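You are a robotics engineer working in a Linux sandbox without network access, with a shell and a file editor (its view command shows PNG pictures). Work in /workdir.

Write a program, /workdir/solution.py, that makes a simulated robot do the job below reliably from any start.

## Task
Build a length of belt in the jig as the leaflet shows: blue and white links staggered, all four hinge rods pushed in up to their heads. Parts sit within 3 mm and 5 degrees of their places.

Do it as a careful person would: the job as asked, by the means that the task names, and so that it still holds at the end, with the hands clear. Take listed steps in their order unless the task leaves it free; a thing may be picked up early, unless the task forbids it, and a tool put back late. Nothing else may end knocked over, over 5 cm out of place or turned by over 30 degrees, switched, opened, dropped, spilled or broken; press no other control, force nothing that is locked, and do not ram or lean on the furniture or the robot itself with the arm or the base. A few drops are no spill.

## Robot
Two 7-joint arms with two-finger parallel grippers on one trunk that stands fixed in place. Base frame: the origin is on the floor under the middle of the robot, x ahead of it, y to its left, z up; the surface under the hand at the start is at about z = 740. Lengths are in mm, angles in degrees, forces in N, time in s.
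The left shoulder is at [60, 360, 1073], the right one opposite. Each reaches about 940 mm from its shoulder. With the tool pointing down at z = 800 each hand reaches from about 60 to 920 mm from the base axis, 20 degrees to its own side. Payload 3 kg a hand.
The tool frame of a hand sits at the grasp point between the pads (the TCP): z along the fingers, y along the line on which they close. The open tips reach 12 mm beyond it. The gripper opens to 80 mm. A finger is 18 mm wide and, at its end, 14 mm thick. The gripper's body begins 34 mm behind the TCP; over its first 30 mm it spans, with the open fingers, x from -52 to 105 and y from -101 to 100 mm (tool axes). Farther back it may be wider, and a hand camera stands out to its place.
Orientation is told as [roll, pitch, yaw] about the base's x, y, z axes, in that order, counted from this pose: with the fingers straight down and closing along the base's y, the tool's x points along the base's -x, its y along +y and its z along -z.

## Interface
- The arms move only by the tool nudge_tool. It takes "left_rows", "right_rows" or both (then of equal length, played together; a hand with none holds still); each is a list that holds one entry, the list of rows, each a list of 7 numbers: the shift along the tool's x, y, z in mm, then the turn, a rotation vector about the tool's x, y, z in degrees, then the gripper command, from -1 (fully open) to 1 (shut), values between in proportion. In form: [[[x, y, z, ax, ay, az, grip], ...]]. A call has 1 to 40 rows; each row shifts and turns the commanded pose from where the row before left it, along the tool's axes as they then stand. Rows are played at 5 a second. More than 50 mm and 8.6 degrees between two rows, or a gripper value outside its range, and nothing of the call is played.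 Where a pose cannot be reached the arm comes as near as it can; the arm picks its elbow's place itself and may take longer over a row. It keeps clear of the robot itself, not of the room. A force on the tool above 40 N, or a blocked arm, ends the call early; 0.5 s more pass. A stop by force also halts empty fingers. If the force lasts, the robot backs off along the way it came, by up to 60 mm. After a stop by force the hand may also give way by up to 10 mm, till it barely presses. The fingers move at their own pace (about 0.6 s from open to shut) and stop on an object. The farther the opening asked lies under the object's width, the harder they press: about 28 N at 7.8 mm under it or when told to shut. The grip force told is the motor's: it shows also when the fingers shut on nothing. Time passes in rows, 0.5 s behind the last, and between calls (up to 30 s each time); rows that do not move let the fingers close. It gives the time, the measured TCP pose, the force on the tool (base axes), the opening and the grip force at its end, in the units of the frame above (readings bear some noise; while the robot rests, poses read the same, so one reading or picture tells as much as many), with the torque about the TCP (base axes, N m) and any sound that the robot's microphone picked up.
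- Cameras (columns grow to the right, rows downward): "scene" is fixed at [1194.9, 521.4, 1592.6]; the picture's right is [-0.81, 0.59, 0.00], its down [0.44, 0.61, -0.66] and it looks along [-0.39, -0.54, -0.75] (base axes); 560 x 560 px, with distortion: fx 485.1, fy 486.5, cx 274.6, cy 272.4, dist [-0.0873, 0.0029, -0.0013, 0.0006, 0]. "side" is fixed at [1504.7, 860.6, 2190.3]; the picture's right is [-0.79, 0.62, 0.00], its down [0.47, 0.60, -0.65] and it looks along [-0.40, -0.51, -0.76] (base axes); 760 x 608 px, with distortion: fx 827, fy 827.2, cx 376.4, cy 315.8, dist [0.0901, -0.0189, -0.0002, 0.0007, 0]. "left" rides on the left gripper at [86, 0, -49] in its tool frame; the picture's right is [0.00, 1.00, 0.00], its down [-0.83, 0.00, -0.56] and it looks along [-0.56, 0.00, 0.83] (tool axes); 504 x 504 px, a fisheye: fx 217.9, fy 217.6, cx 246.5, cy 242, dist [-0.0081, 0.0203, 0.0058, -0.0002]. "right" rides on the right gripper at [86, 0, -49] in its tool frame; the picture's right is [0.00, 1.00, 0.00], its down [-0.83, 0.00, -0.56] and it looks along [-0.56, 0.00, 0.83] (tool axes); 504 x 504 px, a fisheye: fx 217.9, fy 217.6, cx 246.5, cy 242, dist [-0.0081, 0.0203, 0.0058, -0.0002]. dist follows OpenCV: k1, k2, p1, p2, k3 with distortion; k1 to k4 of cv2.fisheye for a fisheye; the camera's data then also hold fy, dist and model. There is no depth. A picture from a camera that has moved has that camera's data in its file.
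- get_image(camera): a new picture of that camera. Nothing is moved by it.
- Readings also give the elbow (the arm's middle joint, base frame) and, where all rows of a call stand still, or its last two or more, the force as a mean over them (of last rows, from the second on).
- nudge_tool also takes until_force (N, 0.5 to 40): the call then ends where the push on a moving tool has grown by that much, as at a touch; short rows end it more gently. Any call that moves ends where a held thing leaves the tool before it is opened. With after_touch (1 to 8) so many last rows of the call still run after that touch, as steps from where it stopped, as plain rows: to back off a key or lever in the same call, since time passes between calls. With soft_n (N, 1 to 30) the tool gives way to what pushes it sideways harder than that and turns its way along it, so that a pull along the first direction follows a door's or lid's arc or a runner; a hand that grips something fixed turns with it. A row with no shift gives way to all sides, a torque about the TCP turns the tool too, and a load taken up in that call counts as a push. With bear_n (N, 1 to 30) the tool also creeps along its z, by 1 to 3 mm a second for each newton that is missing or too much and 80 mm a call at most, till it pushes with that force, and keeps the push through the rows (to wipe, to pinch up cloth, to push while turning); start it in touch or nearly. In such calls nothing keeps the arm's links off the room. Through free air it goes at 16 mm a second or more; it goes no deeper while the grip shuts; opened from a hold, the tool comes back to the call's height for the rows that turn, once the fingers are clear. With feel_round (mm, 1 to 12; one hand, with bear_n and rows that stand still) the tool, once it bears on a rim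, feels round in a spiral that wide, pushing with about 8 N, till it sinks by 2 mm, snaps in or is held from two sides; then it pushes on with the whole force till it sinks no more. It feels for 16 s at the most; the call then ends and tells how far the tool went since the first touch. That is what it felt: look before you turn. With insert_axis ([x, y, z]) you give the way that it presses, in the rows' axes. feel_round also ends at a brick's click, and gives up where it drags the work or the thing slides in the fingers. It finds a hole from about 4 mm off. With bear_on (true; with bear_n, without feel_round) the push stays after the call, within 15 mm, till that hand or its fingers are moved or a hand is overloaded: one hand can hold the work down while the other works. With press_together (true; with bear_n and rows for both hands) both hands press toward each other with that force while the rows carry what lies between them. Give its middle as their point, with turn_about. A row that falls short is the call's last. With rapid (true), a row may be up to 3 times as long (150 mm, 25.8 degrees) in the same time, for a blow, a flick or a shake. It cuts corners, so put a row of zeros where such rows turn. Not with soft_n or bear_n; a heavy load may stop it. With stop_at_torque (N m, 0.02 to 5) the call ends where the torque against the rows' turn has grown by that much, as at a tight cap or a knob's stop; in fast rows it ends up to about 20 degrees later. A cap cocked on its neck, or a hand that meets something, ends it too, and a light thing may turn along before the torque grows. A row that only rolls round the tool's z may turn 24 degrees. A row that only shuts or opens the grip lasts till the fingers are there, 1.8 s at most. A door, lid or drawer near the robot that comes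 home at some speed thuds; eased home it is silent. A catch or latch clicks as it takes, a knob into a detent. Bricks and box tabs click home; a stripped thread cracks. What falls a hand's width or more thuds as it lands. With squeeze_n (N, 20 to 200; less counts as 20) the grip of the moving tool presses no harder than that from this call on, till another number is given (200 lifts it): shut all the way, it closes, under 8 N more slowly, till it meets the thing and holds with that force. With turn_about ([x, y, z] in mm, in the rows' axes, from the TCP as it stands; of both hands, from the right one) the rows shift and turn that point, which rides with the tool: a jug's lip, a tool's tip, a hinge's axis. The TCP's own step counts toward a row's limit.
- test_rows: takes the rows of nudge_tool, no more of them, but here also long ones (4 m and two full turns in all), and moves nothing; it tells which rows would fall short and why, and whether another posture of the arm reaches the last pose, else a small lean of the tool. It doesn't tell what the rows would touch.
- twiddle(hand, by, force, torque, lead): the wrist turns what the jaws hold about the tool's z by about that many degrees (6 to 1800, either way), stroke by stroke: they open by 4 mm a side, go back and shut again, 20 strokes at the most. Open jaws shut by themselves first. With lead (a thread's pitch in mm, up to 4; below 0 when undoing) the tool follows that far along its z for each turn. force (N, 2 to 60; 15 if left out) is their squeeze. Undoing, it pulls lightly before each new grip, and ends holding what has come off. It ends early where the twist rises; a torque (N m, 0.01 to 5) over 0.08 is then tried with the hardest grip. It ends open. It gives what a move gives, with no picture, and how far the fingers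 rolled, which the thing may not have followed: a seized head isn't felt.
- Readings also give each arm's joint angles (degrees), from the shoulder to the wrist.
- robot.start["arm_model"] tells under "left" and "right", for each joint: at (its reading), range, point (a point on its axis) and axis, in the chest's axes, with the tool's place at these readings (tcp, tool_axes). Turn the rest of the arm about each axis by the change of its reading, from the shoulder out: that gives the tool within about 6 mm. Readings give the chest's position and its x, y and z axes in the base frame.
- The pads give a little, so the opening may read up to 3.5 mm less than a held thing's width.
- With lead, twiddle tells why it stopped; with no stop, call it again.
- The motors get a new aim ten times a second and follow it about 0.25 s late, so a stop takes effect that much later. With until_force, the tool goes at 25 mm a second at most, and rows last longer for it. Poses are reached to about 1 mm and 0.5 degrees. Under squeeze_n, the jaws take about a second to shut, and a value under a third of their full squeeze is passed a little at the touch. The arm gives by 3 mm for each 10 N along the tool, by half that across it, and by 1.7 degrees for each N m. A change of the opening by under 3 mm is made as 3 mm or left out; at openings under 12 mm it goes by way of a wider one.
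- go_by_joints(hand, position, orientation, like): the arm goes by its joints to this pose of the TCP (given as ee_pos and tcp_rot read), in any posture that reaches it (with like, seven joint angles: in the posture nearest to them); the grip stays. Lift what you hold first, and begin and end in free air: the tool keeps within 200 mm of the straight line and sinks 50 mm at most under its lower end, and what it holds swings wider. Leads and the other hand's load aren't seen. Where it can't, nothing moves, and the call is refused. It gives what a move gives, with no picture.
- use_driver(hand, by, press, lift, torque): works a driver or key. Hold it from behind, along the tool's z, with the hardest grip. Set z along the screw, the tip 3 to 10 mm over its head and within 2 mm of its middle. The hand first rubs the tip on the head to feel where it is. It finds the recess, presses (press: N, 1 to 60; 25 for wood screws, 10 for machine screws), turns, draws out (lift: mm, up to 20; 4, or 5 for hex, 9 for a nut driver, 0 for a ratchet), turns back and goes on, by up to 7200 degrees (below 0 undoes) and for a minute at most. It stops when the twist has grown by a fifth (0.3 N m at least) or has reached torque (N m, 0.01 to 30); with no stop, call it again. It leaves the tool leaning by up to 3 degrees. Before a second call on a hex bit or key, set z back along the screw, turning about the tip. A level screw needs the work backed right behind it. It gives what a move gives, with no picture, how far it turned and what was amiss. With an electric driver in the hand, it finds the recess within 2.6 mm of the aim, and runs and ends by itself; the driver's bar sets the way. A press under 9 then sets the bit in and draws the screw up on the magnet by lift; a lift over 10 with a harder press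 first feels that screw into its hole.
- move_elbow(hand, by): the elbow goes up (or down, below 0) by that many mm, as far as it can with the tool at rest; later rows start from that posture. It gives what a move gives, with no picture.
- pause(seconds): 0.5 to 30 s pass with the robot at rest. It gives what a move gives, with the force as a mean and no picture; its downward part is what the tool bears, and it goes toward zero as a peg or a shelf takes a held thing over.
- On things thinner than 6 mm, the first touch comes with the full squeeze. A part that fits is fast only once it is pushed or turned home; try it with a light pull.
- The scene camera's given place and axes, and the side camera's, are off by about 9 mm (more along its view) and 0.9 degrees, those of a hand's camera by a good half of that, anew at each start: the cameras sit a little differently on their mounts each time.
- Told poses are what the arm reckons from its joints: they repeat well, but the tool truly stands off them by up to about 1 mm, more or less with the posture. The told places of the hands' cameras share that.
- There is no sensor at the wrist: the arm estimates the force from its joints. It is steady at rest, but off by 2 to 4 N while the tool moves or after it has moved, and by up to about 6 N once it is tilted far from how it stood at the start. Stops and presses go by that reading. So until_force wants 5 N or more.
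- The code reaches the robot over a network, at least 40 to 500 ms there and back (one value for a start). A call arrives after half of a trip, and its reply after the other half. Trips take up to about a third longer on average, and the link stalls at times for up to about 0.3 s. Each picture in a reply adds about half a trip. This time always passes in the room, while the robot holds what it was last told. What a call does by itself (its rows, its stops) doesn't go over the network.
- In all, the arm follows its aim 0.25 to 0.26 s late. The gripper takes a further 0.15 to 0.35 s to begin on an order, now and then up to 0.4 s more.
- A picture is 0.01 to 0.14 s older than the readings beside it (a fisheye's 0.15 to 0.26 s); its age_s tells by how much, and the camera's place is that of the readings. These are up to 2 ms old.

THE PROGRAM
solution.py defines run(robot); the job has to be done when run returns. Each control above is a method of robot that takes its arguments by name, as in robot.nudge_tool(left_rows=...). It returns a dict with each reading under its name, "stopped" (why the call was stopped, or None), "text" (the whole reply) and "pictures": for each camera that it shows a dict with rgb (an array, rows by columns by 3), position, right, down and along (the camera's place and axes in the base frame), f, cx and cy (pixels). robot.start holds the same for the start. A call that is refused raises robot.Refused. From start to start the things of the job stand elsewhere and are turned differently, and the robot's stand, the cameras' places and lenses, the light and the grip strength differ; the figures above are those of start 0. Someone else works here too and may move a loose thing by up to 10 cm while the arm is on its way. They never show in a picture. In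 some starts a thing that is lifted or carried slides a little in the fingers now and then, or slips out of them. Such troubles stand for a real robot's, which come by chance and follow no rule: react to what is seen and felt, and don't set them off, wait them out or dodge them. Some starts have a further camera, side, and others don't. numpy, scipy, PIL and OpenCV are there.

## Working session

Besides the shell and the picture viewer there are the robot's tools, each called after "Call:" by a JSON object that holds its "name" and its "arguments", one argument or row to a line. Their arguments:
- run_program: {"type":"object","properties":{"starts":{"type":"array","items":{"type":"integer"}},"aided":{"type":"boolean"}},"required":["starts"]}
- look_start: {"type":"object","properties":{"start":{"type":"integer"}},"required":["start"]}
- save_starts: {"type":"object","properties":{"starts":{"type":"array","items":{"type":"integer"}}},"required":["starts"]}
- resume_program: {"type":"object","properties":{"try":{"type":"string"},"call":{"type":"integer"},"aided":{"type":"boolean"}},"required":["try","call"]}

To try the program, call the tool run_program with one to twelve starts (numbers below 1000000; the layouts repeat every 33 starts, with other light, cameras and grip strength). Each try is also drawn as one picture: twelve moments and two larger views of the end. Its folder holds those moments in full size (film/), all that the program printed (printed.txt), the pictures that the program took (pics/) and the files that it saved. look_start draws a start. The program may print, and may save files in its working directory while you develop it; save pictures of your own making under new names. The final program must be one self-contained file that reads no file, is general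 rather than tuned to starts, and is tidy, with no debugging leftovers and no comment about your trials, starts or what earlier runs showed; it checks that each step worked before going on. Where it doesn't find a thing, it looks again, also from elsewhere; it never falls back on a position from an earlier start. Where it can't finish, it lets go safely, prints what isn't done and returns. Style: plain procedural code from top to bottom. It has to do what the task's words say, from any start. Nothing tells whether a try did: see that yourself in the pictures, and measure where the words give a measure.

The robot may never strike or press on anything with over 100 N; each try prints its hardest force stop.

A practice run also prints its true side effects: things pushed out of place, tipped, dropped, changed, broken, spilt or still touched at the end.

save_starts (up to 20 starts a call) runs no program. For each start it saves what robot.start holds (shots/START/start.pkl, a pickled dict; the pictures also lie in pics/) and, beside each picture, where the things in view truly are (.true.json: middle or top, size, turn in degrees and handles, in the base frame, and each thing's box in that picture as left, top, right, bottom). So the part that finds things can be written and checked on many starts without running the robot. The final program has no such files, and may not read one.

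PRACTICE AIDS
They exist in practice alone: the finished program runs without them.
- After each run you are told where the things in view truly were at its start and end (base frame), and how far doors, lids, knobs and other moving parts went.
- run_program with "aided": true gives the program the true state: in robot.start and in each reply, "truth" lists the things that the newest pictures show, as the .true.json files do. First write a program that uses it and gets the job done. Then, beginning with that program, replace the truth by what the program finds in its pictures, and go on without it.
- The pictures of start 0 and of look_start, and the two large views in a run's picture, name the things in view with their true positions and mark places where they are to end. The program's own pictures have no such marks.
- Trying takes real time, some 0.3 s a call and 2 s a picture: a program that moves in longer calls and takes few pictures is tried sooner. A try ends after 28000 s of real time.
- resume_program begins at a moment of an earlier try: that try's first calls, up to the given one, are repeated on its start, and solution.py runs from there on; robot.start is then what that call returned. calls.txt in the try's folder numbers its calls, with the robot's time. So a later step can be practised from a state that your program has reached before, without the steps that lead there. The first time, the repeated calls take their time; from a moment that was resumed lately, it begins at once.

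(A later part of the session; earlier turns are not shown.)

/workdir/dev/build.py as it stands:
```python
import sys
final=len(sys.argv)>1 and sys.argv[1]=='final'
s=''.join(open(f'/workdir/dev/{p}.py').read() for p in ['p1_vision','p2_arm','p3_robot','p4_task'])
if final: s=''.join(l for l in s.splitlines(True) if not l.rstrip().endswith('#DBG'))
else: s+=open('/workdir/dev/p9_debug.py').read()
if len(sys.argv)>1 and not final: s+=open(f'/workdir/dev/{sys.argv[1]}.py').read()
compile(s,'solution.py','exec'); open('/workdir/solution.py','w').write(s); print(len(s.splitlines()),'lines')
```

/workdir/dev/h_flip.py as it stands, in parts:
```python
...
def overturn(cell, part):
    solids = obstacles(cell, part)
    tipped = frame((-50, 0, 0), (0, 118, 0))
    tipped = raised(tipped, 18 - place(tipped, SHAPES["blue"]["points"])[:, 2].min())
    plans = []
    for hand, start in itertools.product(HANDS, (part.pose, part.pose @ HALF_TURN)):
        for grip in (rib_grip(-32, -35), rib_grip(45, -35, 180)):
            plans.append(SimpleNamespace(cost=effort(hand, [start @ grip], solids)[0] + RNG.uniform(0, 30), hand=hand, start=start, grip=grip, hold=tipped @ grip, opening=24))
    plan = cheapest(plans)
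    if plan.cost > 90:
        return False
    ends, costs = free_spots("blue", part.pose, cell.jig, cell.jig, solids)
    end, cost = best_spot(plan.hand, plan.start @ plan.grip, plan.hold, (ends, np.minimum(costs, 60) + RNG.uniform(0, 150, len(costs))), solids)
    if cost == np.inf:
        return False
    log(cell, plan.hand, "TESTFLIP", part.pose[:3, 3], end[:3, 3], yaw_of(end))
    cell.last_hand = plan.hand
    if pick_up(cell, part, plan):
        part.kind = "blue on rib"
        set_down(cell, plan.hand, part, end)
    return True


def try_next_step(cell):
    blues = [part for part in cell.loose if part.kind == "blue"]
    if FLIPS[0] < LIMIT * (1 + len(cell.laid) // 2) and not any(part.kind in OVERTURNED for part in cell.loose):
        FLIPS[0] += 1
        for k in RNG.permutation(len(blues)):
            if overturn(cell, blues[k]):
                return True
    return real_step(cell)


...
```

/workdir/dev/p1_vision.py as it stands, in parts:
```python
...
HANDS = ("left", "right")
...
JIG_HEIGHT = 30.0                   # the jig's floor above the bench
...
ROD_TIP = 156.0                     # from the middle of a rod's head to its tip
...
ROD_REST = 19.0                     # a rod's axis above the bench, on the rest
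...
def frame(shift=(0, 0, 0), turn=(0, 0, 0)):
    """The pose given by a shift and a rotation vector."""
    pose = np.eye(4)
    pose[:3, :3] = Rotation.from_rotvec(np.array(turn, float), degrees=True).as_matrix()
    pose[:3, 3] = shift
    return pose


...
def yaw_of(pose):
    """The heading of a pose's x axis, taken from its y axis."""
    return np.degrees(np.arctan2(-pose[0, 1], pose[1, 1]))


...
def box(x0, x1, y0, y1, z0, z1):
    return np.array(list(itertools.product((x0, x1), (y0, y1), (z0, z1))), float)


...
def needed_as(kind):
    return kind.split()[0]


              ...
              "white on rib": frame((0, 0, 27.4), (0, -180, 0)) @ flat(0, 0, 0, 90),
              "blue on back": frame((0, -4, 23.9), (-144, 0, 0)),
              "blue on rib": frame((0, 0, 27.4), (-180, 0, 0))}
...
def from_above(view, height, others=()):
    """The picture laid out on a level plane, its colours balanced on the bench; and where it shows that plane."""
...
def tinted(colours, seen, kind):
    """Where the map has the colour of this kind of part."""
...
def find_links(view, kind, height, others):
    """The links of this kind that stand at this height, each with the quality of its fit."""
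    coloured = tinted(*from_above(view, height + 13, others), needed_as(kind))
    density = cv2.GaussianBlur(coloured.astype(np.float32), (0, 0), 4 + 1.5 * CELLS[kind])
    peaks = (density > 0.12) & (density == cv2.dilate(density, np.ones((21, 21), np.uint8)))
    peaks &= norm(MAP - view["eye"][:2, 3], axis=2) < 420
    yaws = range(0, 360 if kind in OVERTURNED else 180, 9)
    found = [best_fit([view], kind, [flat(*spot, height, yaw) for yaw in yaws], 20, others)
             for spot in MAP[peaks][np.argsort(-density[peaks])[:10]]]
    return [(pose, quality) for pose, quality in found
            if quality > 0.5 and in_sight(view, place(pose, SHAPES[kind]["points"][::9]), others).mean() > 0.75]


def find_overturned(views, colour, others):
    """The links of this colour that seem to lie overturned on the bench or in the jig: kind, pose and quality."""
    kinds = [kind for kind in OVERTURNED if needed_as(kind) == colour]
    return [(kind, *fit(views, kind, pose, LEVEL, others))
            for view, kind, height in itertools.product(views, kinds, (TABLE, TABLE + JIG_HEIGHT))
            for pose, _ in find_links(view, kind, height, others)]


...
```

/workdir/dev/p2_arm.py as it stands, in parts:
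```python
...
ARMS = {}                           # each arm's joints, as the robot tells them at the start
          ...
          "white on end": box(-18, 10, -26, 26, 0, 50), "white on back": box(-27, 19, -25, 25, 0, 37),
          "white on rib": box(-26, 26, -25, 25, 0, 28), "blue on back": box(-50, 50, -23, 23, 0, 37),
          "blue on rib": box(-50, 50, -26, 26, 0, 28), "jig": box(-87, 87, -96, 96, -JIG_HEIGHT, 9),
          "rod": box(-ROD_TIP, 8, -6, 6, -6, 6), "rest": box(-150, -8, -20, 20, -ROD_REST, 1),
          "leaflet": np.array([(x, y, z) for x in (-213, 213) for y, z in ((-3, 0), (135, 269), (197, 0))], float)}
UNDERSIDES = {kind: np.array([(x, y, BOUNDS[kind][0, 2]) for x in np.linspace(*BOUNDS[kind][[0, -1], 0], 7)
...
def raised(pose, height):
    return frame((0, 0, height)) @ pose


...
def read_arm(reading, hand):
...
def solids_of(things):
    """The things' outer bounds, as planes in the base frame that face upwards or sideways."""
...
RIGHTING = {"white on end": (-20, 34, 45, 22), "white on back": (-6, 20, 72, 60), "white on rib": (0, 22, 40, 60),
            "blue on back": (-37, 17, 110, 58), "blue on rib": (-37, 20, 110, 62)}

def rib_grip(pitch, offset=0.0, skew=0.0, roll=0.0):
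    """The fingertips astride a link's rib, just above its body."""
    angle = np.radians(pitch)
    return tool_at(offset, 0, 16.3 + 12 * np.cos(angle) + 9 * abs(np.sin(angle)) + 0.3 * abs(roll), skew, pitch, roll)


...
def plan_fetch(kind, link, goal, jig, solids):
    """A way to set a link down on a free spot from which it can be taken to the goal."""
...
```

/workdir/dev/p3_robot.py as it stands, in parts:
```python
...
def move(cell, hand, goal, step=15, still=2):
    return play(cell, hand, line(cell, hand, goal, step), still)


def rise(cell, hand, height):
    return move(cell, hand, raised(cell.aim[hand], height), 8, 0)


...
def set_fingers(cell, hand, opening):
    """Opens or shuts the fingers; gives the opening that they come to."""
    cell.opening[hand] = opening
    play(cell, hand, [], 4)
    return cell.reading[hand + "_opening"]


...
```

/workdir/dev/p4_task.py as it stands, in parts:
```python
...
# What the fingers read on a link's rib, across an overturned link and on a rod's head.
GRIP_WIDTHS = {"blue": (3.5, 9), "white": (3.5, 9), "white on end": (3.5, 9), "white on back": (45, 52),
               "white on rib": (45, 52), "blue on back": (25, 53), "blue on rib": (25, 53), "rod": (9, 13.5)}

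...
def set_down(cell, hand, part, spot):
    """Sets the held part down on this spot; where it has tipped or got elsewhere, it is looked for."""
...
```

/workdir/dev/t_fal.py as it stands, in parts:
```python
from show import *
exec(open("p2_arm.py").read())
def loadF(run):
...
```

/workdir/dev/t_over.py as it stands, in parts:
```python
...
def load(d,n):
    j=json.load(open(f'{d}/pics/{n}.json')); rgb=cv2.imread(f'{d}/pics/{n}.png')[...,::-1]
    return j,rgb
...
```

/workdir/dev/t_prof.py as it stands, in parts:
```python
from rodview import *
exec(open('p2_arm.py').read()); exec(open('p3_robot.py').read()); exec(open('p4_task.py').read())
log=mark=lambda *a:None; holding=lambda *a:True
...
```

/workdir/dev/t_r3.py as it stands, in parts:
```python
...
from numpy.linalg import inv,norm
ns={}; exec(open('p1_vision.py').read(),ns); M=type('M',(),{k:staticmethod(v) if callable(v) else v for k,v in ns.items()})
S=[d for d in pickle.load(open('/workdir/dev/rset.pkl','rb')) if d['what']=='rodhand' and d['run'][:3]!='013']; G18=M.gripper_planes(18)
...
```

```bash
cd /workdir/dev; mkdir -p bak11; cp p?_*.py bak11/; python3 - <<'E'
s=open('p1_vision.py').read()
s=s.replace('''              "blue on back": frame((0, -4, 23.9), (-144, 0, 0)),''','''              "blue on end": frame((10, 0, 49.55), (0, -90, 0)),
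              "blue on back": frame((0, -4, 23.9), (-144, 0, 0)),''')
s=s.replace('''    coloured = tinted(*from_above(view, height + 13, others), needed_as(kind))''','''    coloured = tinted(*from_above(view, height + (50 if kind == "blue on end" else 13), others), needed_as(kind))''')
open('p1_vision.py','w').write(s)
s=open('p2_arm.py').read()
s=s.replace('''          "white on rib": box(-26, 26, -25, 25, 0, 28), "blue on back": box(-50, 50, -23, 23, 0, 37),
          "blue on rib": box(-50, 50, -26, 26, 0, 28), "jig": box(-87, 87, -96, 96, -JIG_HEIGHT, 9),
          "rod": box(-ROD_TIP, 8, -6, 6, -6, 6), "rest": box(-150, -8, -20, 20, -ROD_REST, 1),
''','''          "white on rib": box(-26, 26, -25, 25, 0, 28), "blue on end": box(-18, 10, -26, 26, 0, 100),
          "blue on back": box(-50, 50, -23, 23, 0, 37), "blue on rib": box(-50, 50, -26, 26, 0, 28),
          "jig": box(-87, 87, -96, 96, -JIG_HEIGHT, 9), "rod": box(-ROD_TIP, 8, -6, 6, -6, 6),
          "rest": box(-150, -8, -20, 20, -ROD_REST, 1),
''')
s=s.replace('''            "blue on back": (-37, 17, 110, 58), "blue on rib": (-37, 20, 110, 62)}''','''            "blue on end": (-20, 84, 45, 22), "blue on back": (-37, 17, 110, 58), "blue on rib": (-37, 20, 110, 62)}''')
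open('p2_arm.py','w').write(s)
s=open('p4_task.py').read()
s=s.replace('''GRIP_WIDTHS = {"blue": (3.5, 9), "white": (3.5, 9), "white on end": (3.5, 9), "white on back": (45, 52),
               "white on rib": (45, 52), "blue on back": (25, 53), "blue on rib": (25, 53), "rod": (9, 13.5)}''','''GRIP_WIDTHS = {"white": (3.5, 9), "white on end": (3.5, 9), "white on back": (45, 52), "white on rib": (45, 52),
               "blue": (3.5, 9), "blue on end": (3.5, 9), "blue on back": (25, 53), "blue on rib": (25, 53),
               "rod": (9, 13.5)}''')
open('p4_task.py','w').write(s)
E
python3 build.py; cat > t_end.py <<'E'
import sys,pickle,glob,time,numpy as np,cv2
src=open('/workdir/solution.py').read(); g={'__name__':'offline'}; exec(src,g)
globals().update({k:v for k,v in g.items() if not k.startswith('__')})
d=f'/workdir/runs/{sys.argv[1]}/'
start,calls=pickle.load(open(d+'calls.pkl','rb')); ARMS.update({h:read_arm(start,h) for h in HANDS})
K=pickle.load(open(d+'views.pkl','rb'))
for F in pickle.load(open(d+'fallen.pkl','rb'))[:3]:
    views=[dict(K[n],image=K[n]['rgb'].astype(np.float32),fields={}) for n in F['views']]
    t=time.time(); fs=sorted(find_overturned(views,'blue',F['others']),key=lambda f:-f[2])
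    print(sys.argv[1],F['views'],F['middle'].round(),round(time.time()-t),[(k,p[:3,3].round().tolist(),round(yaw_of(p)),round(q,2)) for k,p,q in fs[:4]])
    if fs and fs[0][2]>.6:
        kind,pose,q=fs[0]; k=K[F['views'][-1]]
        jig=k['jig']; solids=solids_of(F['others']+F['rests'])
        p=plan_fetch(kind,pose,jig,jig,solids)
        print('     plan',p.cost,*([p.hand,p.grip[:3,3].round(1),p.grip[:3,2].round(2),p.hold[:3,3].round(1),p.hold[:3,2].round(2)] if p.cost<np.inf else []))
E
nproc; for r in 305 307 311 313 318 32; do OMP_NUM_THREADS=1 python3 t_end.py 034_start$r > /tmp/e$r.txt 2>&1 & done; wait; cat /tmp/e{305,307,311,313,318,32}.txt
```

```text
1780 lines
2
034_start305 [11, 12, 13] [ 542. -400.  753.] 99 []
034_start305 [35, 36, 37] [598. 216. 753.] 82 [('blue on back', [563.0, 240.0, 740.0], -124, 0.77), ('blue on back', [563.0, 240.0, 740.0], -124, 0.77), ('blue on back', [563.0, 240.0, 740.0], -124, 0.77)]
     plan 30.83132515010918 left [-37.   0.  17.] [ 0.5   0.   -0.87] [-21.4   0.   86.7] [-0.98  0.   -0.17]
034_start305 [51, 52, 53] [599. 244. 757.] 40 []
034_start307 [11, 12, 13] [696. 254. 753.] 65 [('blue on back', [633.0, 269.0, 740.0], -3, 0.85), ('blue on back', [633.0, 269.0, 740.0], -3, 0.85), ('blue on back', [633.0, 269.0, 740.0], -3, 0.85)]
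     plan 36.27817161326864 left [-37.   0.  17.] [ 0.5   0.   -0.87] [-21.4   0.   86.7] [-0.98  0.   -0.17]
034_start307 [25, 26, 27] [ 668. -390.  753.] 51 []
034_start307 [49, 50, 51] [584. 338. 753.] 42 []
034_start311 [11, 12, 13] [ 640. -166.  753.] 75 []
034_start311 [49, 50, 51] [753. 450. 753.] 69 [('blue on end', [1010.0, 386.0, 770.0], 72, 0.28)]
034_start311 [84, 85, 86] [640.  30. 770.] 77 []
034_start313 [11, 12, 13] [598. 300. 753.] 54 [('blue on back', [653.0, 301.0, 740.0], -163, 0.81), ('blue on back', [653.0, 301.0, 740.0], -163, 0.81), ('blue on back', [653.0, 301.0, 740.0], -163, 0.81)]
     plan 58.41623466550409 left [-37.   0.  29.] [ 0.67  0.   -0.74] [-10.1   0.   85.7] [-0.93  0.   -0.37]
034_start313 [37, 38, 39] [ 766. -176.  753.] 88 []
034_start313 [72, 73, 74] [710.  20. 770.] 66 [('blue on back', [816.0, -178.0, 740.0], 132, 0.78), ('blue on back', [816.0, -178.0, 740.0], 131, 0.77)]
     plan 36.81951056824464 right [-37.   0.  23.] [ 0.67  0.   -0.74] [-15.7   0.   85.7] [-0.93  0.   -0.37]
034_start318 [11, 12, 13] [ 527. -390.  753.] 50 []
034_start318 [35, 36, 37] [500. 198. 765.] 91 []
034_start318 [85, 86, 87] [640.  30. 770.] 75 []
034_start32 [11, 12, 13] [394. 136. 753.] 94 []
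034_start32 [35, 36, 37] [ 589. -144.  753.] 59 []
034_start32 [70, 71, 72] [590.  80. 770.] 68 []
```

```bash
cd /workdir/dev; cp bak11/p?_*.py .; grep -n "let_go(cell, hand, None" p4_task.py; python3 - <<'E'
s=open('h_flip.py').read()
s=s.replace("(0, 118, 0)","(0, 136, 0)").replace("18 - place","22 - place")
s=s.replace("(rib_grip(-32, -35), rib_grip(45, -35, 180))","(rib_grip(-46, -35), rib_grip(46, -35, 180))")
s=s.replace("LIMIT * (1 + len(cell.laid) // 2)","min(2, 1 + len(cell.laid) // 2)")
open('h_flip.py','w').write(s)
E
python3 build.py h_flip; cat t_flip.py | head -30
```

```text
143:    let_go(cell, hand, None if upright else RIGHTING[part.kind][3])
1831 lines
import sys,pickle,glob,time,numpy as np,cv2
src=open('/workdir/solution.py').read(); g={'__name__':'offline'}; exec(src,g)
globals().update({k:v for k,v in g.items() if not k.startswith('__')})
start,calls=pickle.load(open('/workdir/runs/032_start427/calls.pkl','rb')); ARMS.update({h:read_arm(start,h) for h in HANDS})
kind,pose,jig,leaflet,solids,F=pickle.load(open('/tmp/blue.pkl','rb'))
g['log']=lambda c,h,*a: print(h,*a); g['pick_up']=lambda *a: False
for p in [(623,-408,740,14),(765,35,740,1),(753,-302,740,16),(672,-553,740,87)]:
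    part=SimpleNamespace(kind='blue',pose=flat(*p),score=.8,misses=0)
    cell=SimpleNamespace(jig=jig,leaflet=leaflet,laid=[],gaps={},rests=[],loose=[part])
    print(overturn(cell,part))
```

```bash
cd /workdir/dev; python3 - <<'E'
s=open('h_flip.py').read()
s=s.replace("(0, 136, 0)","(0, 124, 0)").replace("22 - place","20 - place")
s=s.replace("(rib_grip(-46, -35), rib_grip(46, -35, 180))","(rib_grip(-32, -35), rib_grip(45, -35, 180))")
s=s.replace("""        set_down(cell, plan.hand, part, end)
""","""        global let_go
        plain = let_go

        def let_go(cell, hand, opening=None):
            set_fingers(cell, hand, 72)
            move(cell, hand, raised(cell.aim[hand] @ frame((0, 0, -45)), 15), 10)
            rise(cell, hand, 45)
        set_down(cell, plan.hand, part, end)
        let_go = plain
""")
open('h_flip.py','w').write(s)
E
python3 build.py h_flip
```

```text
1839 lines
```

Call:
{"name": "run_program", "arguments": {
  "starts": [305,307,313,311]
}}

```text
start 305: the program ran to its end; ended at 645 s after 400 calls; force stops 0; side effects: none; picture: runs/035_start305/film.png
truly, at the start (base frame, mm): long belt link middle [700.0, -260.0, 754.0], turned -13.0 degrees; short belt link middle [834.0, -279.0, 754.0], turned 56.0 degrees; long belt link middle [701.0, -372.0, 754.0], turned -145.0 degrees; short belt link middle [564.0, -265.0, 754.0], turned 55.0 degrees; long belt link middle [555.0, -154.0, 754.0], turned 87.0 degrees; short belt link middle [756.0, -157.0, 754.0], turned 67.0 degrees; long belt link middle [766.0, 206.0, 754.0], turned 165.0 degrees; short belt link middle [646.0, -152.0, 754.0], turned -169.0 degrees; hinge rod middle [840.0, 418.0, 759.0], turned 113.0 degrees; hinge rod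 middle [809.0, 405.0, 759.0], turned 113.0 degrees; hinge rod middle [778.0, 391.0, 759.0], turned 113.0 degrees; hinge rod middle [747.0, 378.0, 759.0], turned 113.0 degrees; belt leaflet middle [396.0, 81.0, 873.0], turned 87.0 degrees
truly, at the end (base frame, mm): long belt link middle [691.0, -4.0, 784.0], turned -90.0 degrees; short belt link middle [653.0, -29.0, 784.0], turned 91.0 degrees; long belt link middle [767.0, -4.0, 784.0], turned -90.0 degrees; short belt link middle [729.0, -29.0, 784.0], turned 90.0 degrees; long belt link middle [653.0, 46.0, 784.0], turned 90.0 degrees; short belt link middle [691.0, 71.0, 784.0], turned 90.0 degrees; long belt link middle [729.0, 45.0, 784.0], turned -90.0 degrees; short belt link middle [767.0, 70.0, 784.0], turned 89.0 degrees; hinge rod middle [840.0, 418.0, 759.0], turned 113.0 degrees; hinge rod middle [809.0, 405.0, 759.0], turned 113.0 degrees; hinge rod middle [778.0, 391.0, 759.0], turned 113.0 degrees; hinge rod middle [747.0, 378.0, 759.0], turned 113.0 degrees
real time 692 cpu 68

start 307: the program ran to its end; ended at 1732 s after 1052 calls; force stops 1, the hardest at 40 N; side effects: none; picture: runs/035_start307/film.png
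truly, at the start (base frame, mm): long belt link middle [415.0, 127.0, 754.0], turned 45.0 degrees; short belt link middle [883.0, 333.0, 754.0], turned 0.0 degrees; long belt link middle [568.0, 222.0, 754.0], turned -90.0 degrees; short belt link middle [714.0, 408.0, 754.0], turned 75.0 degrees; long belt link middle [696.0, 245.0, 754.0], turned -149.0 degrees; short belt link middle [590.0, 331.0, 754.0], turned 114.0 degrees; long belt link middle [778.0, -382.0, 754.0], turned -169.0 degrees; short belt link middle [484.0, -105.0, 754.0], turned -147.0 degrees; hinge rod middle [476.0, -363.0, 759.0], turned -53.0 degrees; hinge rod middle [503.0, -342.0, 759.0], turned -53.0 degrees; hinge rod middle [530.0, -321.0, 759.0], turned -53.0 degrees; hinge rod middle [557.0, -301.0, 759.0], turned -53.0 degrees; rod rest middle [513.0, -327.0, 750.0], turned -53.0 degrees
truly, at the end (base frame, mm): long belt link middle [584.0, 55.0, 784.0], turned 90.0 degrees; short belt link middle [697.0, 78.0, 784.0], turned -90.0 degrees; long belt link middle [659.0, 54.0, 784.0], turned -90.0 degrees; short belt link middle [659.0, -20.0, 784.0], turned -90.0 degrees; long belt link middle [622.0, 4.0, 784.0], turned 90.0 degrees; short belt link middle [583.0, -21.0, 784.0], turned 90.0 degrees; long belt link middle [667.0, -275.0, 790.0], turned -90.0 degrees; short belt link middle [622.0, 80.0, 784.0], turned 90.0 degrees; hinge rod middle [476.0, -363.0, 759.0], turned -53.0 degrees; hinge rod middle [503.0, -342.0, 759.0], turned -53.0 degrees; hinge rod middle [530.0, -321.0, 759.0], turned -53.0 degrees; hinge rod middle [557.0, -301.0, 759.0], turned -53.0 degrees; rod rest middle [513.0, -327.0, 750.0], turned -53.0 degrees
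Not done: the blue link of row 4 is not in its place.
Not done: the rod behind row 1 is not pushed home.
Not done: the rod behind row 2 is not pushed home.
Not done: the rod behind row 3 is not pushed home.
Not done: the rod behind row 4 is not pushed home.
real time 2597 cpu 1129

start 313: the program ran to its end; ended at 692 s after 480 calls; force stops 0; side effects: none; picture: runs/035_start313/film.png
truly, at the start (base frame, mm): long belt link middle [802.0, -168.0, 754.0], turned 92.0 degrees; short belt link middle [875.0, -376.0, 754.0], turned 64.0 degrees; long belt link middle [504.0, -307.0, 754.0], turned -77.0 degrees; short belt link middle [800.0, -288.0, 754.0], turned -95.0 degrees; long belt link middle [654.0, -151.0, 754.0], turned 2.0 degrees; short belt link middle [876.0, -43.0, 754.0], turned -94.0 degrees; long belt link middle [549.0, 432.0, 754.0], turned -97.0 degrees; short belt link middle [767.0, 181.0, 754.0], turned 105.0 degrees; hinge rod middle [873.0, 374.0, 759.0], turned 93.0 degrees; hinge rod middle [839.0, 372.0, 759.0], turned 93.0 degrees; hinge rod middle [805.0, 370.0, 759.0], turned 93.0 degrees; hinge rod middle [771.0, 368.0, 759.0], turned 93.0 degrees; belt leaflet middle [425.0, 10.0, 873.0], turned 83.0 degrees; rod rest middle [822.0, 365.0, 750.0], turned 93.0 degrees
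truly, at the end (base frame, mm): long belt link middle [691.0, -4.0, 784.0], turned 90.0 degrees; short belt link middle [653.0, -30.0, 784.0], turned 91.0 degrees; long belt link middle [653.0, 44.0, 784.0], turned 91.0 degrees; short belt link middle [692.0, 71.0, 784.0], turned -89.0 degrees; long belt link middle [730.0, 45.0, 784.0], turned 90.0 degrees; short belt link middle [729.0, -30.0, 784.0], turned 90.0 degrees; long belt link middle [768.0, -5.0, 784.0], turned -90.0 degrees; short belt link middle [767.0, 70.0, 784.0], turned 90.0 degrees; hinge rod middle [873.0, 374.0, 759.0], turned 93.0 degrees; hinge rod middle [839.0, 372.0, 759.0], turned 93.0 degrees; hinge rod middle [805.0, 370.0, 759.0], turned 93.0 degrees; hinge rod middle [771.0, 368.0, 759.0], turned 93.0 degrees
real time 907 cpu 225

start 311: the program ran to its end; ended at 530 s after 327 calls; force stops 0; side effects: none; picture: runs/035_start311/film.png
truly, at the start (base frame, mm): long belt link middle [430.0, 105.0, 754.0], turned 47.0 degrees; short belt link middle [655.0, 446.0, 754.0], turned -136.0 degrees; long belt link middle [666.0, 314.0, 754.0], turned -72.0 degrees; short belt link middle [735.0, 186.0, 754.0], turned -156.0 degrees; long belt link middle [498.0, 241.0, 754.0], turned -65.0 degrees; short belt link middle [757.0, 266.0, 754.0], turned 92.0 degrees; long belt link middle [701.0, -147.0, 754.0], turned -70.0 degrees; short belt link middle [462.0, -68.0, 754.0], turned 4.0 degrees; hinge rod middle [444.0, -259.0, 759.0], turned -69.0 degrees; hinge rod middle [476.0, -247.0, 759.0], turned -69.0 degrees; hinge rod middle [508.0, -235.0, 759.0], turned -69.0 degrees; hinge rod middle [539.0, -222.0, 759.0], turned -69.0 degrees;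 rod rest middle [490.0, -235.0, 750.0], turned -69.0 degrees
truly, at the end (base frame, mm): long belt link middle [583.0, 55.0, 784.0], turned 90.0 degrees; short belt link middle [659.0, -20.0, 784.0], turned 90.0 degrees; long belt link middle [659.0, 55.0, 784.0], turned -90.0 degrees; short belt link middle [621.0, 79.0, 784.0], turned 90.0 degrees; long belt link middle [697.0, 5.0, 784.0], turned -90.0 degrees; short belt link middle [698.0, 79.0, 784.0], turned 90.0 degrees; long belt link middle [621.0, 5.0, 784.0], turned -90.0 degrees; short belt link middle [583.0, -21.0, 784.0], turned -90.0 degrees; hinge rod middle [444.0, -259.0, 759.0], turned -69.0 degrees; hinge rod middle [476.0, -247.0, 759.0], turned -69.0 degrees; hinge rod middle [508.0, -235.0, 759.0], turned -69.0 degrees; hinge rod middle [539.0, -222.0, 759.0], turned -69.0 degrees; rod rest middle [490.0, -235.0, 750.0], turned -69.0 degrees
real time 574 cpu 64
```

```bash
cd /workdir/runs; for r in 305 307 313 311; do echo == $r; grep "TESTFLIP\|FALLEN\|LOST\|MISSED\|NOTE\|PLAN.* on \|STOP.*limit\|gripped [2-5][0-9]" 035_start$r/log.txt | cut -c1-190; done
```

```text
== 305
80s c52 #10 l TESTFLIP [765.6 205.6 740.0] [570.7 384.2 740.0] 90.00
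131s c70 #11 l LOST blue on rib [571.2 383.9 738.8] [363.6 139.5 -31.2]
160s c87 #14 l FALLEN blue on rib 0.78 [572.3 354.8 740.0] 86.25 0.00
160s c87 #14 l PLAN 0 blue on rib [572.3 354.8 740.0] cost 30.68 [0.0 -30.0 0.0] -37.00 to [598.6 328.2 740.0]
192s c95 #15 l gripped 51.40 38.20 [0.6, -1.8, 2.8]
208s c105 #15 l LOST blue on rib [598.7 328.1 739.1] [307.9 111.8 -30.9]
== 307
80s c52 #10 r TESTFLIP [778.0 -382.0 740.0] [667.2 -334.1 740.0] -90.00
139s c74 #11 r LOST blue on rib [667.1 -333.5 739.1] [363.5 27.9 -30.9]
166s c91 #14 r FALLEN blue 0.18 [590.2 -347.0 769.5] 136.61 17.51
373s c221 #34 l TESTFLIP [696.6 244.7 740.0] [612.8 422.1 740.0] 90.00
412s c242 #35 l LOST blue on rib [612.9 421.4 739.4] [-391.3 -27.9 -30.6]
439s c259 #38 l FALLEN blue on back 0.88 [636.7 378.5 740.0] 57.96 0.00
547s c328 #50 l PLAN 2 blue on back [636.7 378.5 740.0] cost 44.53 [0.0 -30.0 0.0] -37.00 to [612.6 366.1 740.0]
571s c339 #51 l gripped 33.50 36.20 [-1.3, -0.5, 2.8]
586s c350 #51 l LOST blue on back [612.5 366.0 739.0] [-336.0 -28.1 -31.0]
610s c366 #54 l FALLEN blue on rib 0.91 [644.5 457.0 740.0] 76.32 0.00
717s c435 #66 l PLAN 2 blue on rib [644.5 457.0 740.0] cost 32.49 [0.0 -30.0 0.0] -37.00 to [612.8 450.1 740.0]
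739s c445 #67 l gripped 51.60 36.30 [-0.9, -1.5, 2.4]
755s c456 #67 l LOST blue on rib [612.8 450.2 738.8] [-420.1 -28.0 -31.2]
778s c471 #70 l FALLEN blue on back 0.30 [588.8 290.9 770.0] -91.16 0.00
991s c604 #89 l STOP stopped in row 1 (left hand): the force on the tool passed its limit a [621.7 4.8 799.1] [620.8 5.3 798.4] [-0.8, -1.3, 1.2]
1236s c785 #117 r FALLEN blue 0.33 [620.9 6.2 780.6] 89.85 2.43
1392s c875 #132 l FALLEN blue 0.32 [584.1 54.4 780.0] 89.74 2.26
1540s c958 #147 r FALLEN blue 0.30 [620.5 6.3 780.7] 89.17 2.76
1696s c1048 #162 l FALLEN blue 0.31 [699.4 52.9 780.9] 89.53 2.60
== 313
71s c52 #10 r TESTFLIP [504.5 -307.3 740.0] [597.7 -315.9 740.0] -90.00
132s c75 #11 r LOST blue on rib [597.1 -316.4 739.0] [-336.5 112.7 -31.0]
158s c92 #14 r FALLEN blue 0.35 [580.4 -236.3 746.5] 85.43 18.22
== 311
451s call 272 NOTE stopped in row 3 (right hand): the held thing left the tool; the commanded pose is now the measured one
452s c273 #39 r LOST blue [498.1 240.7 773.2] [-210.7 -142.0 3.2]
```

View /workdir/runs/035_start307/film.png

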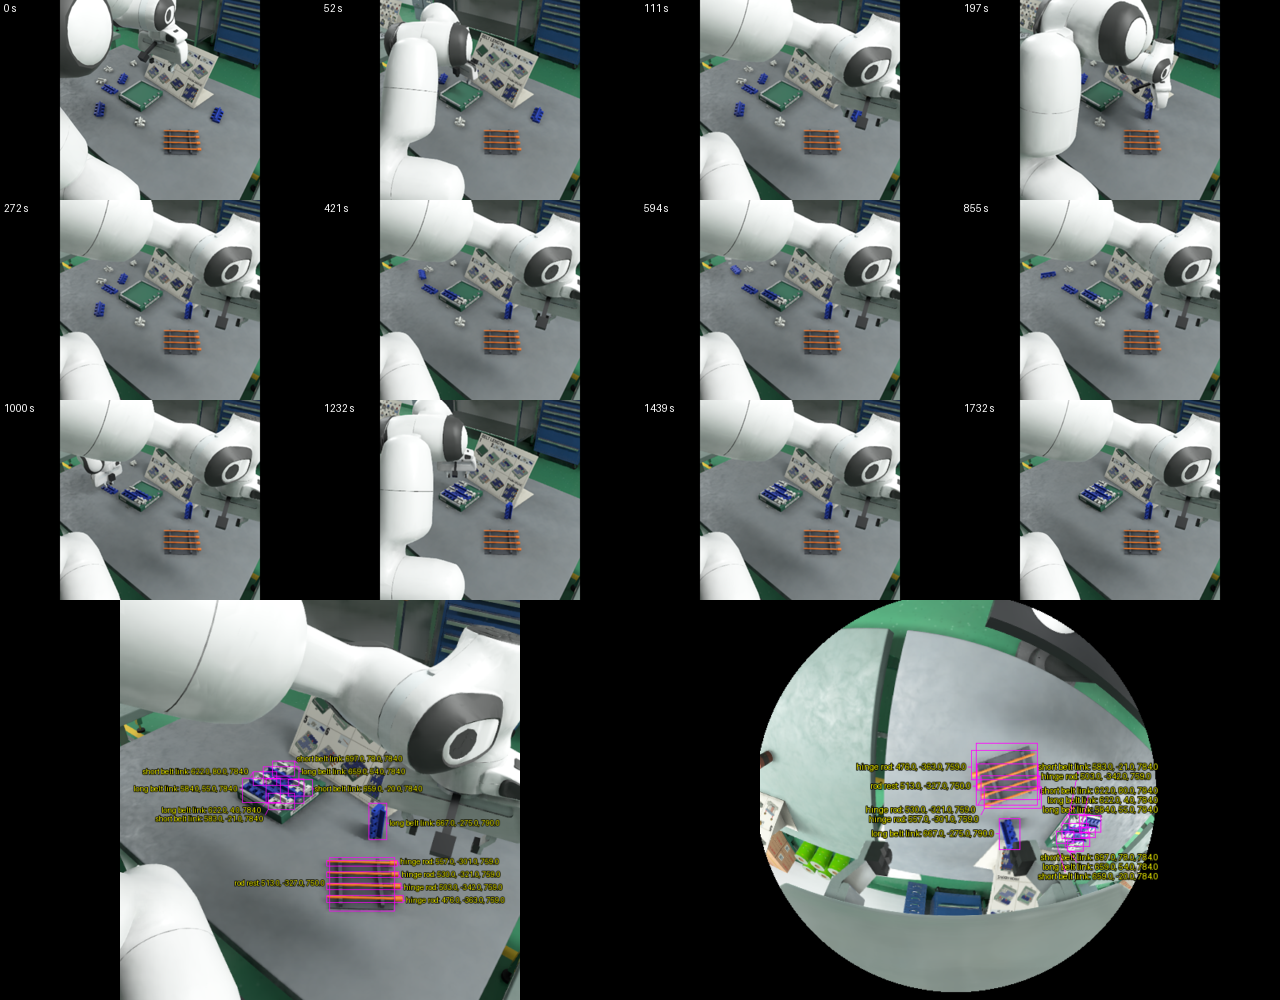

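```bash
cd /workdir/runs; grep -B9 -A6 "STOP.*limit" 035_start307/log.txt | cut -c1-200; echo; grep -B9 -A6 "STOP.*limit" 032_start313/log.txt | cut -c1-200; python3 - <<'E'
import pickle
for run in ('035_start307','032_start313'):
    st,calls=pickle.load(open(f'/workdir/runs/{run}/calls.pkl','rb'))
    for k,(n,a,r) in enumerate(calls):
        if r['stopped'] and 'limit' in r['stopped']:
            h='left' if 'left' in r['stopped'] else 'right'
            for j in range(k-2,k+3):
                n,a,r=calls[j]
                rows=a.get(h+'_rows',[[]])[0]
                print(j+1,n,r['clock'],len(rows),[round(x,2) for x in rows[0]] if rows else '',r[h+'_ee_pos'],r[h+'_tcp_rot'],r[h+'_wrist_force'],r[h+'_wrist_torque'],r[h+'_opening'],r[h+'_grasp_force'],(r['stopped'] or '')[:80])
            print()
E
```

```text
968s c584 #87 l   stride 0 15 20 [0.5 1.5 0.1] [0.3 -0.0 -0.4 -0.1 0.3 0.2 -0.3] 
970s c585 #87 l   stride 15 20 20 [-0.0 0.7 0.1] [-0.8 -0.0 0.9 0.0 -0.7 0.0 0.3] 
972s c587 #88 l in hand blue [0.3 0.0 0.6] [-0.8 0.6 -0.0] 0.81 0.81
972s c587 #88 l   jig [0.5 0.6 0.2] [0.1 0.0 0.0] 0.89
980s c595 #88 l settled 4 [-0.1 -0.5 0.2] [-0.6 0.1 -0.1] aim [0.1 0.5 0.2]
980s c596 #89 l in hand blue [0.1 -0.1 -0.1] [-0.4 -0.1 -0.2] 0.79 0.79
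980s c596 #89 l   jig [0.4 0.4 0.1] [0.1 -0.0 -0.0] 0.95
987s c602 #89 l settled 4 [-0.3 -0.2 0.1] [0.2 0.0 -0.0] aim [0.4 -0.4 0.4]
990s c603 #89 l lowered [0.7 -0.3 0.9] [-1.9, -0.5, -0.6]
991s c604 #89 l STOP stopped in row 1 (left hand): the force on the tool passed its limit a [621.7 4.8 799.1] [620.8 5.3 798.4] [-0.8, -1.3, 1.2]
993s c606 #90 l   jig [0.1 0.5 0.4] [0.1 -0.0 0.0] 0.90
993s c606 #90 l SEAT 3 [0.4 0.8 -0.3] [1.4 0.3 -0.1] 0.77
993s c606 #90 l PLAN 4 blue [568.5 222.9 740.0] cost 12.79 [0.0 0.0 0.0] 0.00 to [659.0 55.0 770.0]
993s c606 #90 l travel [568.5 222.9 813.3] -89.79 rows 11 top 844.10 swing 0 lift 0 berth 16
997s c608 #90 l   stride 0 10 10 [0.1 0.4 0.2] [-0.9 -0.1 0.8 0.1 -0.1 -0.2 -0.0] 
998s c610 #91 l close blue [568.0 222.4 740.0] 90.15 moved 0.66 0.88 aslant [0.1 0.1 0.2] [0.3 -0.1 -0.0] 0.87

386s c255 #35 r   stride 0 11 16 [-0.3 0.8 0.3] [-0.7 0.2 1.1 -0.4 -1.1 0.5 0.7] 
387s c256 #35 r   stride 11 16 16 [0.2 0.4 0.1] [-1.6 0.2 2.5 -0.2 -2.7 0.1 1.3] 
388s c258 #36 r in hand white [-0.4 -0.2 0.8] [-0.6 0.5 0.2] 0.76 0.76
388s c258 #36 r   jig [-0.2 -0.2 0.1] [0.1 -0.0 -0.0] 0.73
392s c261 #36 r settled 0 [-0.0 0.2 0.0] [-0.0 -0.1 0.2] aim [0.0 0.0 0.0]
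392s c262 #37 r in hand white [0.2 0.1 -0.3] [0.4 0.1 -0.2] 0.77 0.77
392s c262 #37 r   jig [0.2 -0.2 0.2] [0.0 -0.0 0.0] 0.80
397s c266 #37 r settled 3 [0.0 0.0 0.2] [-0.1 -0.0 0.2] aim [-0.1 -0.4 -0.2]
399s c267 #37 r lowered [-0.4 -0.1 0.4] [-0.8, 2.1, 1.4]
400s c268 #37 r STOP stopped in row 1 (right hand): the force on the tool passed its limit  [690.9 70.3 798.9] [691.2 70.2 798.6] [-0.8, 2.0, -1.2]
402s c270 #38 r   jig [-0.0 -0.2 0.1] [0.1 -0.1 -0.1] 0.76
402s c270 #38 r SEAT 5 [-0.3 0.3 0.3] [-0.0 -0.1 0.0] 0.75
402s c270 #38 r PLAN 6 white [875.7 -377.3 740.0] cost 56.22 [0.0 -24.0 0.0] 0.00 to [653.1 -30.0 770.0]
402s c270 #38 r travel [875.7 -377.3 815.9] 63.15 rows 22 top 843.90 swing 0 lift 0 berth 16
406s c272 #38 r   stride 0 16 21 [-0.1 -0.5 -0.1] [-0.1 0.2 0.1 -0.4 0.1 0.4 -0.2] 
407s c273 #38 r   stride 16 21 21 [-0.4 0.1 0.2] [-1.5 -0.1 2.9 0.4 -2.9 -0.6 0.9] 
602 nudge_tool 987.2 2 [0.32, 0.23, -0.68, -0.03, -0.18, -0.02, 1.0] [620.5, 5.1, 815.9] [1.2, -0.3, -90.0] [-1.4, 0.1, -1.3] [0.05, -0.06, 0.02] 5.4 35.1 
603 nudge_tool 990.0 11 [0.02, -0.04, 1.83, -0.0, -0.0, 0.0, 1.0] [621.5, 5.0, 798.7] [1.2, -0.3, -90.0] [-1.9, -0.5, -0.6] [0.0, -0.15, 0.07] 5.4 35.5 
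604 nudge_tool 991.0 5 [-0.01, 0.02, -0.9, -0.0, -0.0, 0.0, 0.6] [621.7, 4.8, 799.1] [1.3, -0.3, -90.0] [-0.8, -1.3, 1.2] [0.07, -0.05, 0.01] 8.4 0.0 stopped in row 1 (left hand): the force on the tool passed its limit at 40 N (th
605 nudge_tool 992.8 6 [-0.04, 0.17, -7.5, -0.0, 0.0, 0.0, 0.6] [622.0, 5.3, 843.8] [1.4, -0.3, -90.0] [-0.4, 0.0, -1.0] [-0.02, -0.01, -0.1] 15.4 0.0 Traceback (most recent call last):
  File "<stdin>", line 10, in <module>
KeyError: 'clock'
```

```bash
cd /workdir/dev; python3 build.py final; cp ../solution.py bak11/solution_final3.py; cd ..; awk 'length>120' solution.py | wc -l; grep -n "DBG\|log(\|mark(\|pickle\|open(\|FALLEN\|CALLS\|TEST" solution.py; python3 -m pyflakes solution.py 2>&1 | head; python3 - <<'E'
import ast,re
s=open('/workdir/solution.py').read(); t=ast.parse(s)
names=[n.name for n in t.body if isinstance(n,ast.FunctionDef)]+[x.id for n in t.body if isinstance(n,ast.Assign) for x in n.targets if isinstance(x,ast.Name)]
print([n for n in names if len(re.findall(r'\b'+n+r'\b',s))<2], len(names)-len(set(names)))
E
grep -n "#" solution.py | grep -iv "^[0-9]*:# ----" | cut -c1-170
```

```text
1680 lines
0
python3.13: No module named pyflakes
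['run'] 0
18:TABLE = 740.0                       # height of the bench top
19:JIG_HEIGHT = 30.0                   # the jig's floor above the bench
20:PITCH = 38.0                        # from one row of the belt to the next
21:ROD_TIP = 156.0                     # from the middle of a rod's head to its tip
22:ROD_HOME = 82.6                     # x of the middle of a head that lies against the belt
23:ROD_REST = 19.0                     # a rod's axis above the bench, on the rest
24:SHAFT_ORANGE = 23.0                 # red over green, above which a rod's pale shaft is taken as seen
25:BLOOM = 0.5                         # by how many pixels an over-exposed face spreads beyond its edge
27:# The leaflet's steps: colour, x and y of each link, then y of each hinge.
173:# The poses in which a link may lie after a fall; each counts as a kind of link, and is righted about its y axis.
179:# How many knuckles a link has on each side.
183:# The points on which a part may come to rest.
229:        orange = np.clip(red - balance * green, 0, 3 * (255 - green))      # over-exposed white has no colour
302:LEVEL = (5, 5, 0.01, 0.01, 0.01, 5)     # how freely a thing that stands level may move in a fit
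551:ARMS = {}                           # each arm's joints, as the robot tells them at the start
552:MISSED = []                         # poses of the tool at which a grip has failed
553:SWINGS = (0, 25, -25, 50)           # readings of the third joint to choose from; it turns the elbow outwards
556:MARGIN = 5.0                        # kept between the hand and what it passes; the arm keeps twice as much
561:# Balls that fill the arm: a joint, how far from it along its axis and along the next joint's, and the radius.
675:    axes[:, ::2] *= -SIDE[hand]     # the left arm's rolling joints count the other way round
754:# A grip is the tool's pose in the frame of the thing that it holds.
756:ROLLS = (0, 6, -6, 12, -12, 18, -18, 24, -24, 30, -30)      # the hand may roll about a rod to clear the leaflet
757:LET_GO = 60         # how far a rod still sticks out when it is let go; held farther in, it would lever the links up
758:THREADING = range(LET_GO, 181, 20)                          # how far it sticks out on the way there
759:# For an overturned link: x and z of the point to grip, how far to tip it, and the opening of the fingers.
760:# A blue link is too long for the fingers to span, so it is tipped end over end.
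904:        threading += 15 * (not 8 <= lean <= 14)     # the gripper or the head would hide the rod's tip
928:LOW_THINGS = np.array([[0, 0, 1, -TABLE - 28]])     # a part may lie anywhere on the bench
929:TALL_THINGS = np.array([[0, 0, 1, -TABLE - 270]])   # and the leaflet may stand anywhere, till it is found
1220:# What the fingers read on a link's rib, across an overturned link and on a rod's head.
1330:    if quality < (0.25 if part.kind == "rod" else 0.35):        # glare may hide much of a rod's shaft
1376:                move(cell, hand, raised(cell.aim[hand], 0.9), still=4)      # so that the fingers don't drag the link
1462:# Where a rod's tip butts against a knuckle, the rod is tried again, turned by these angles about its head.
```

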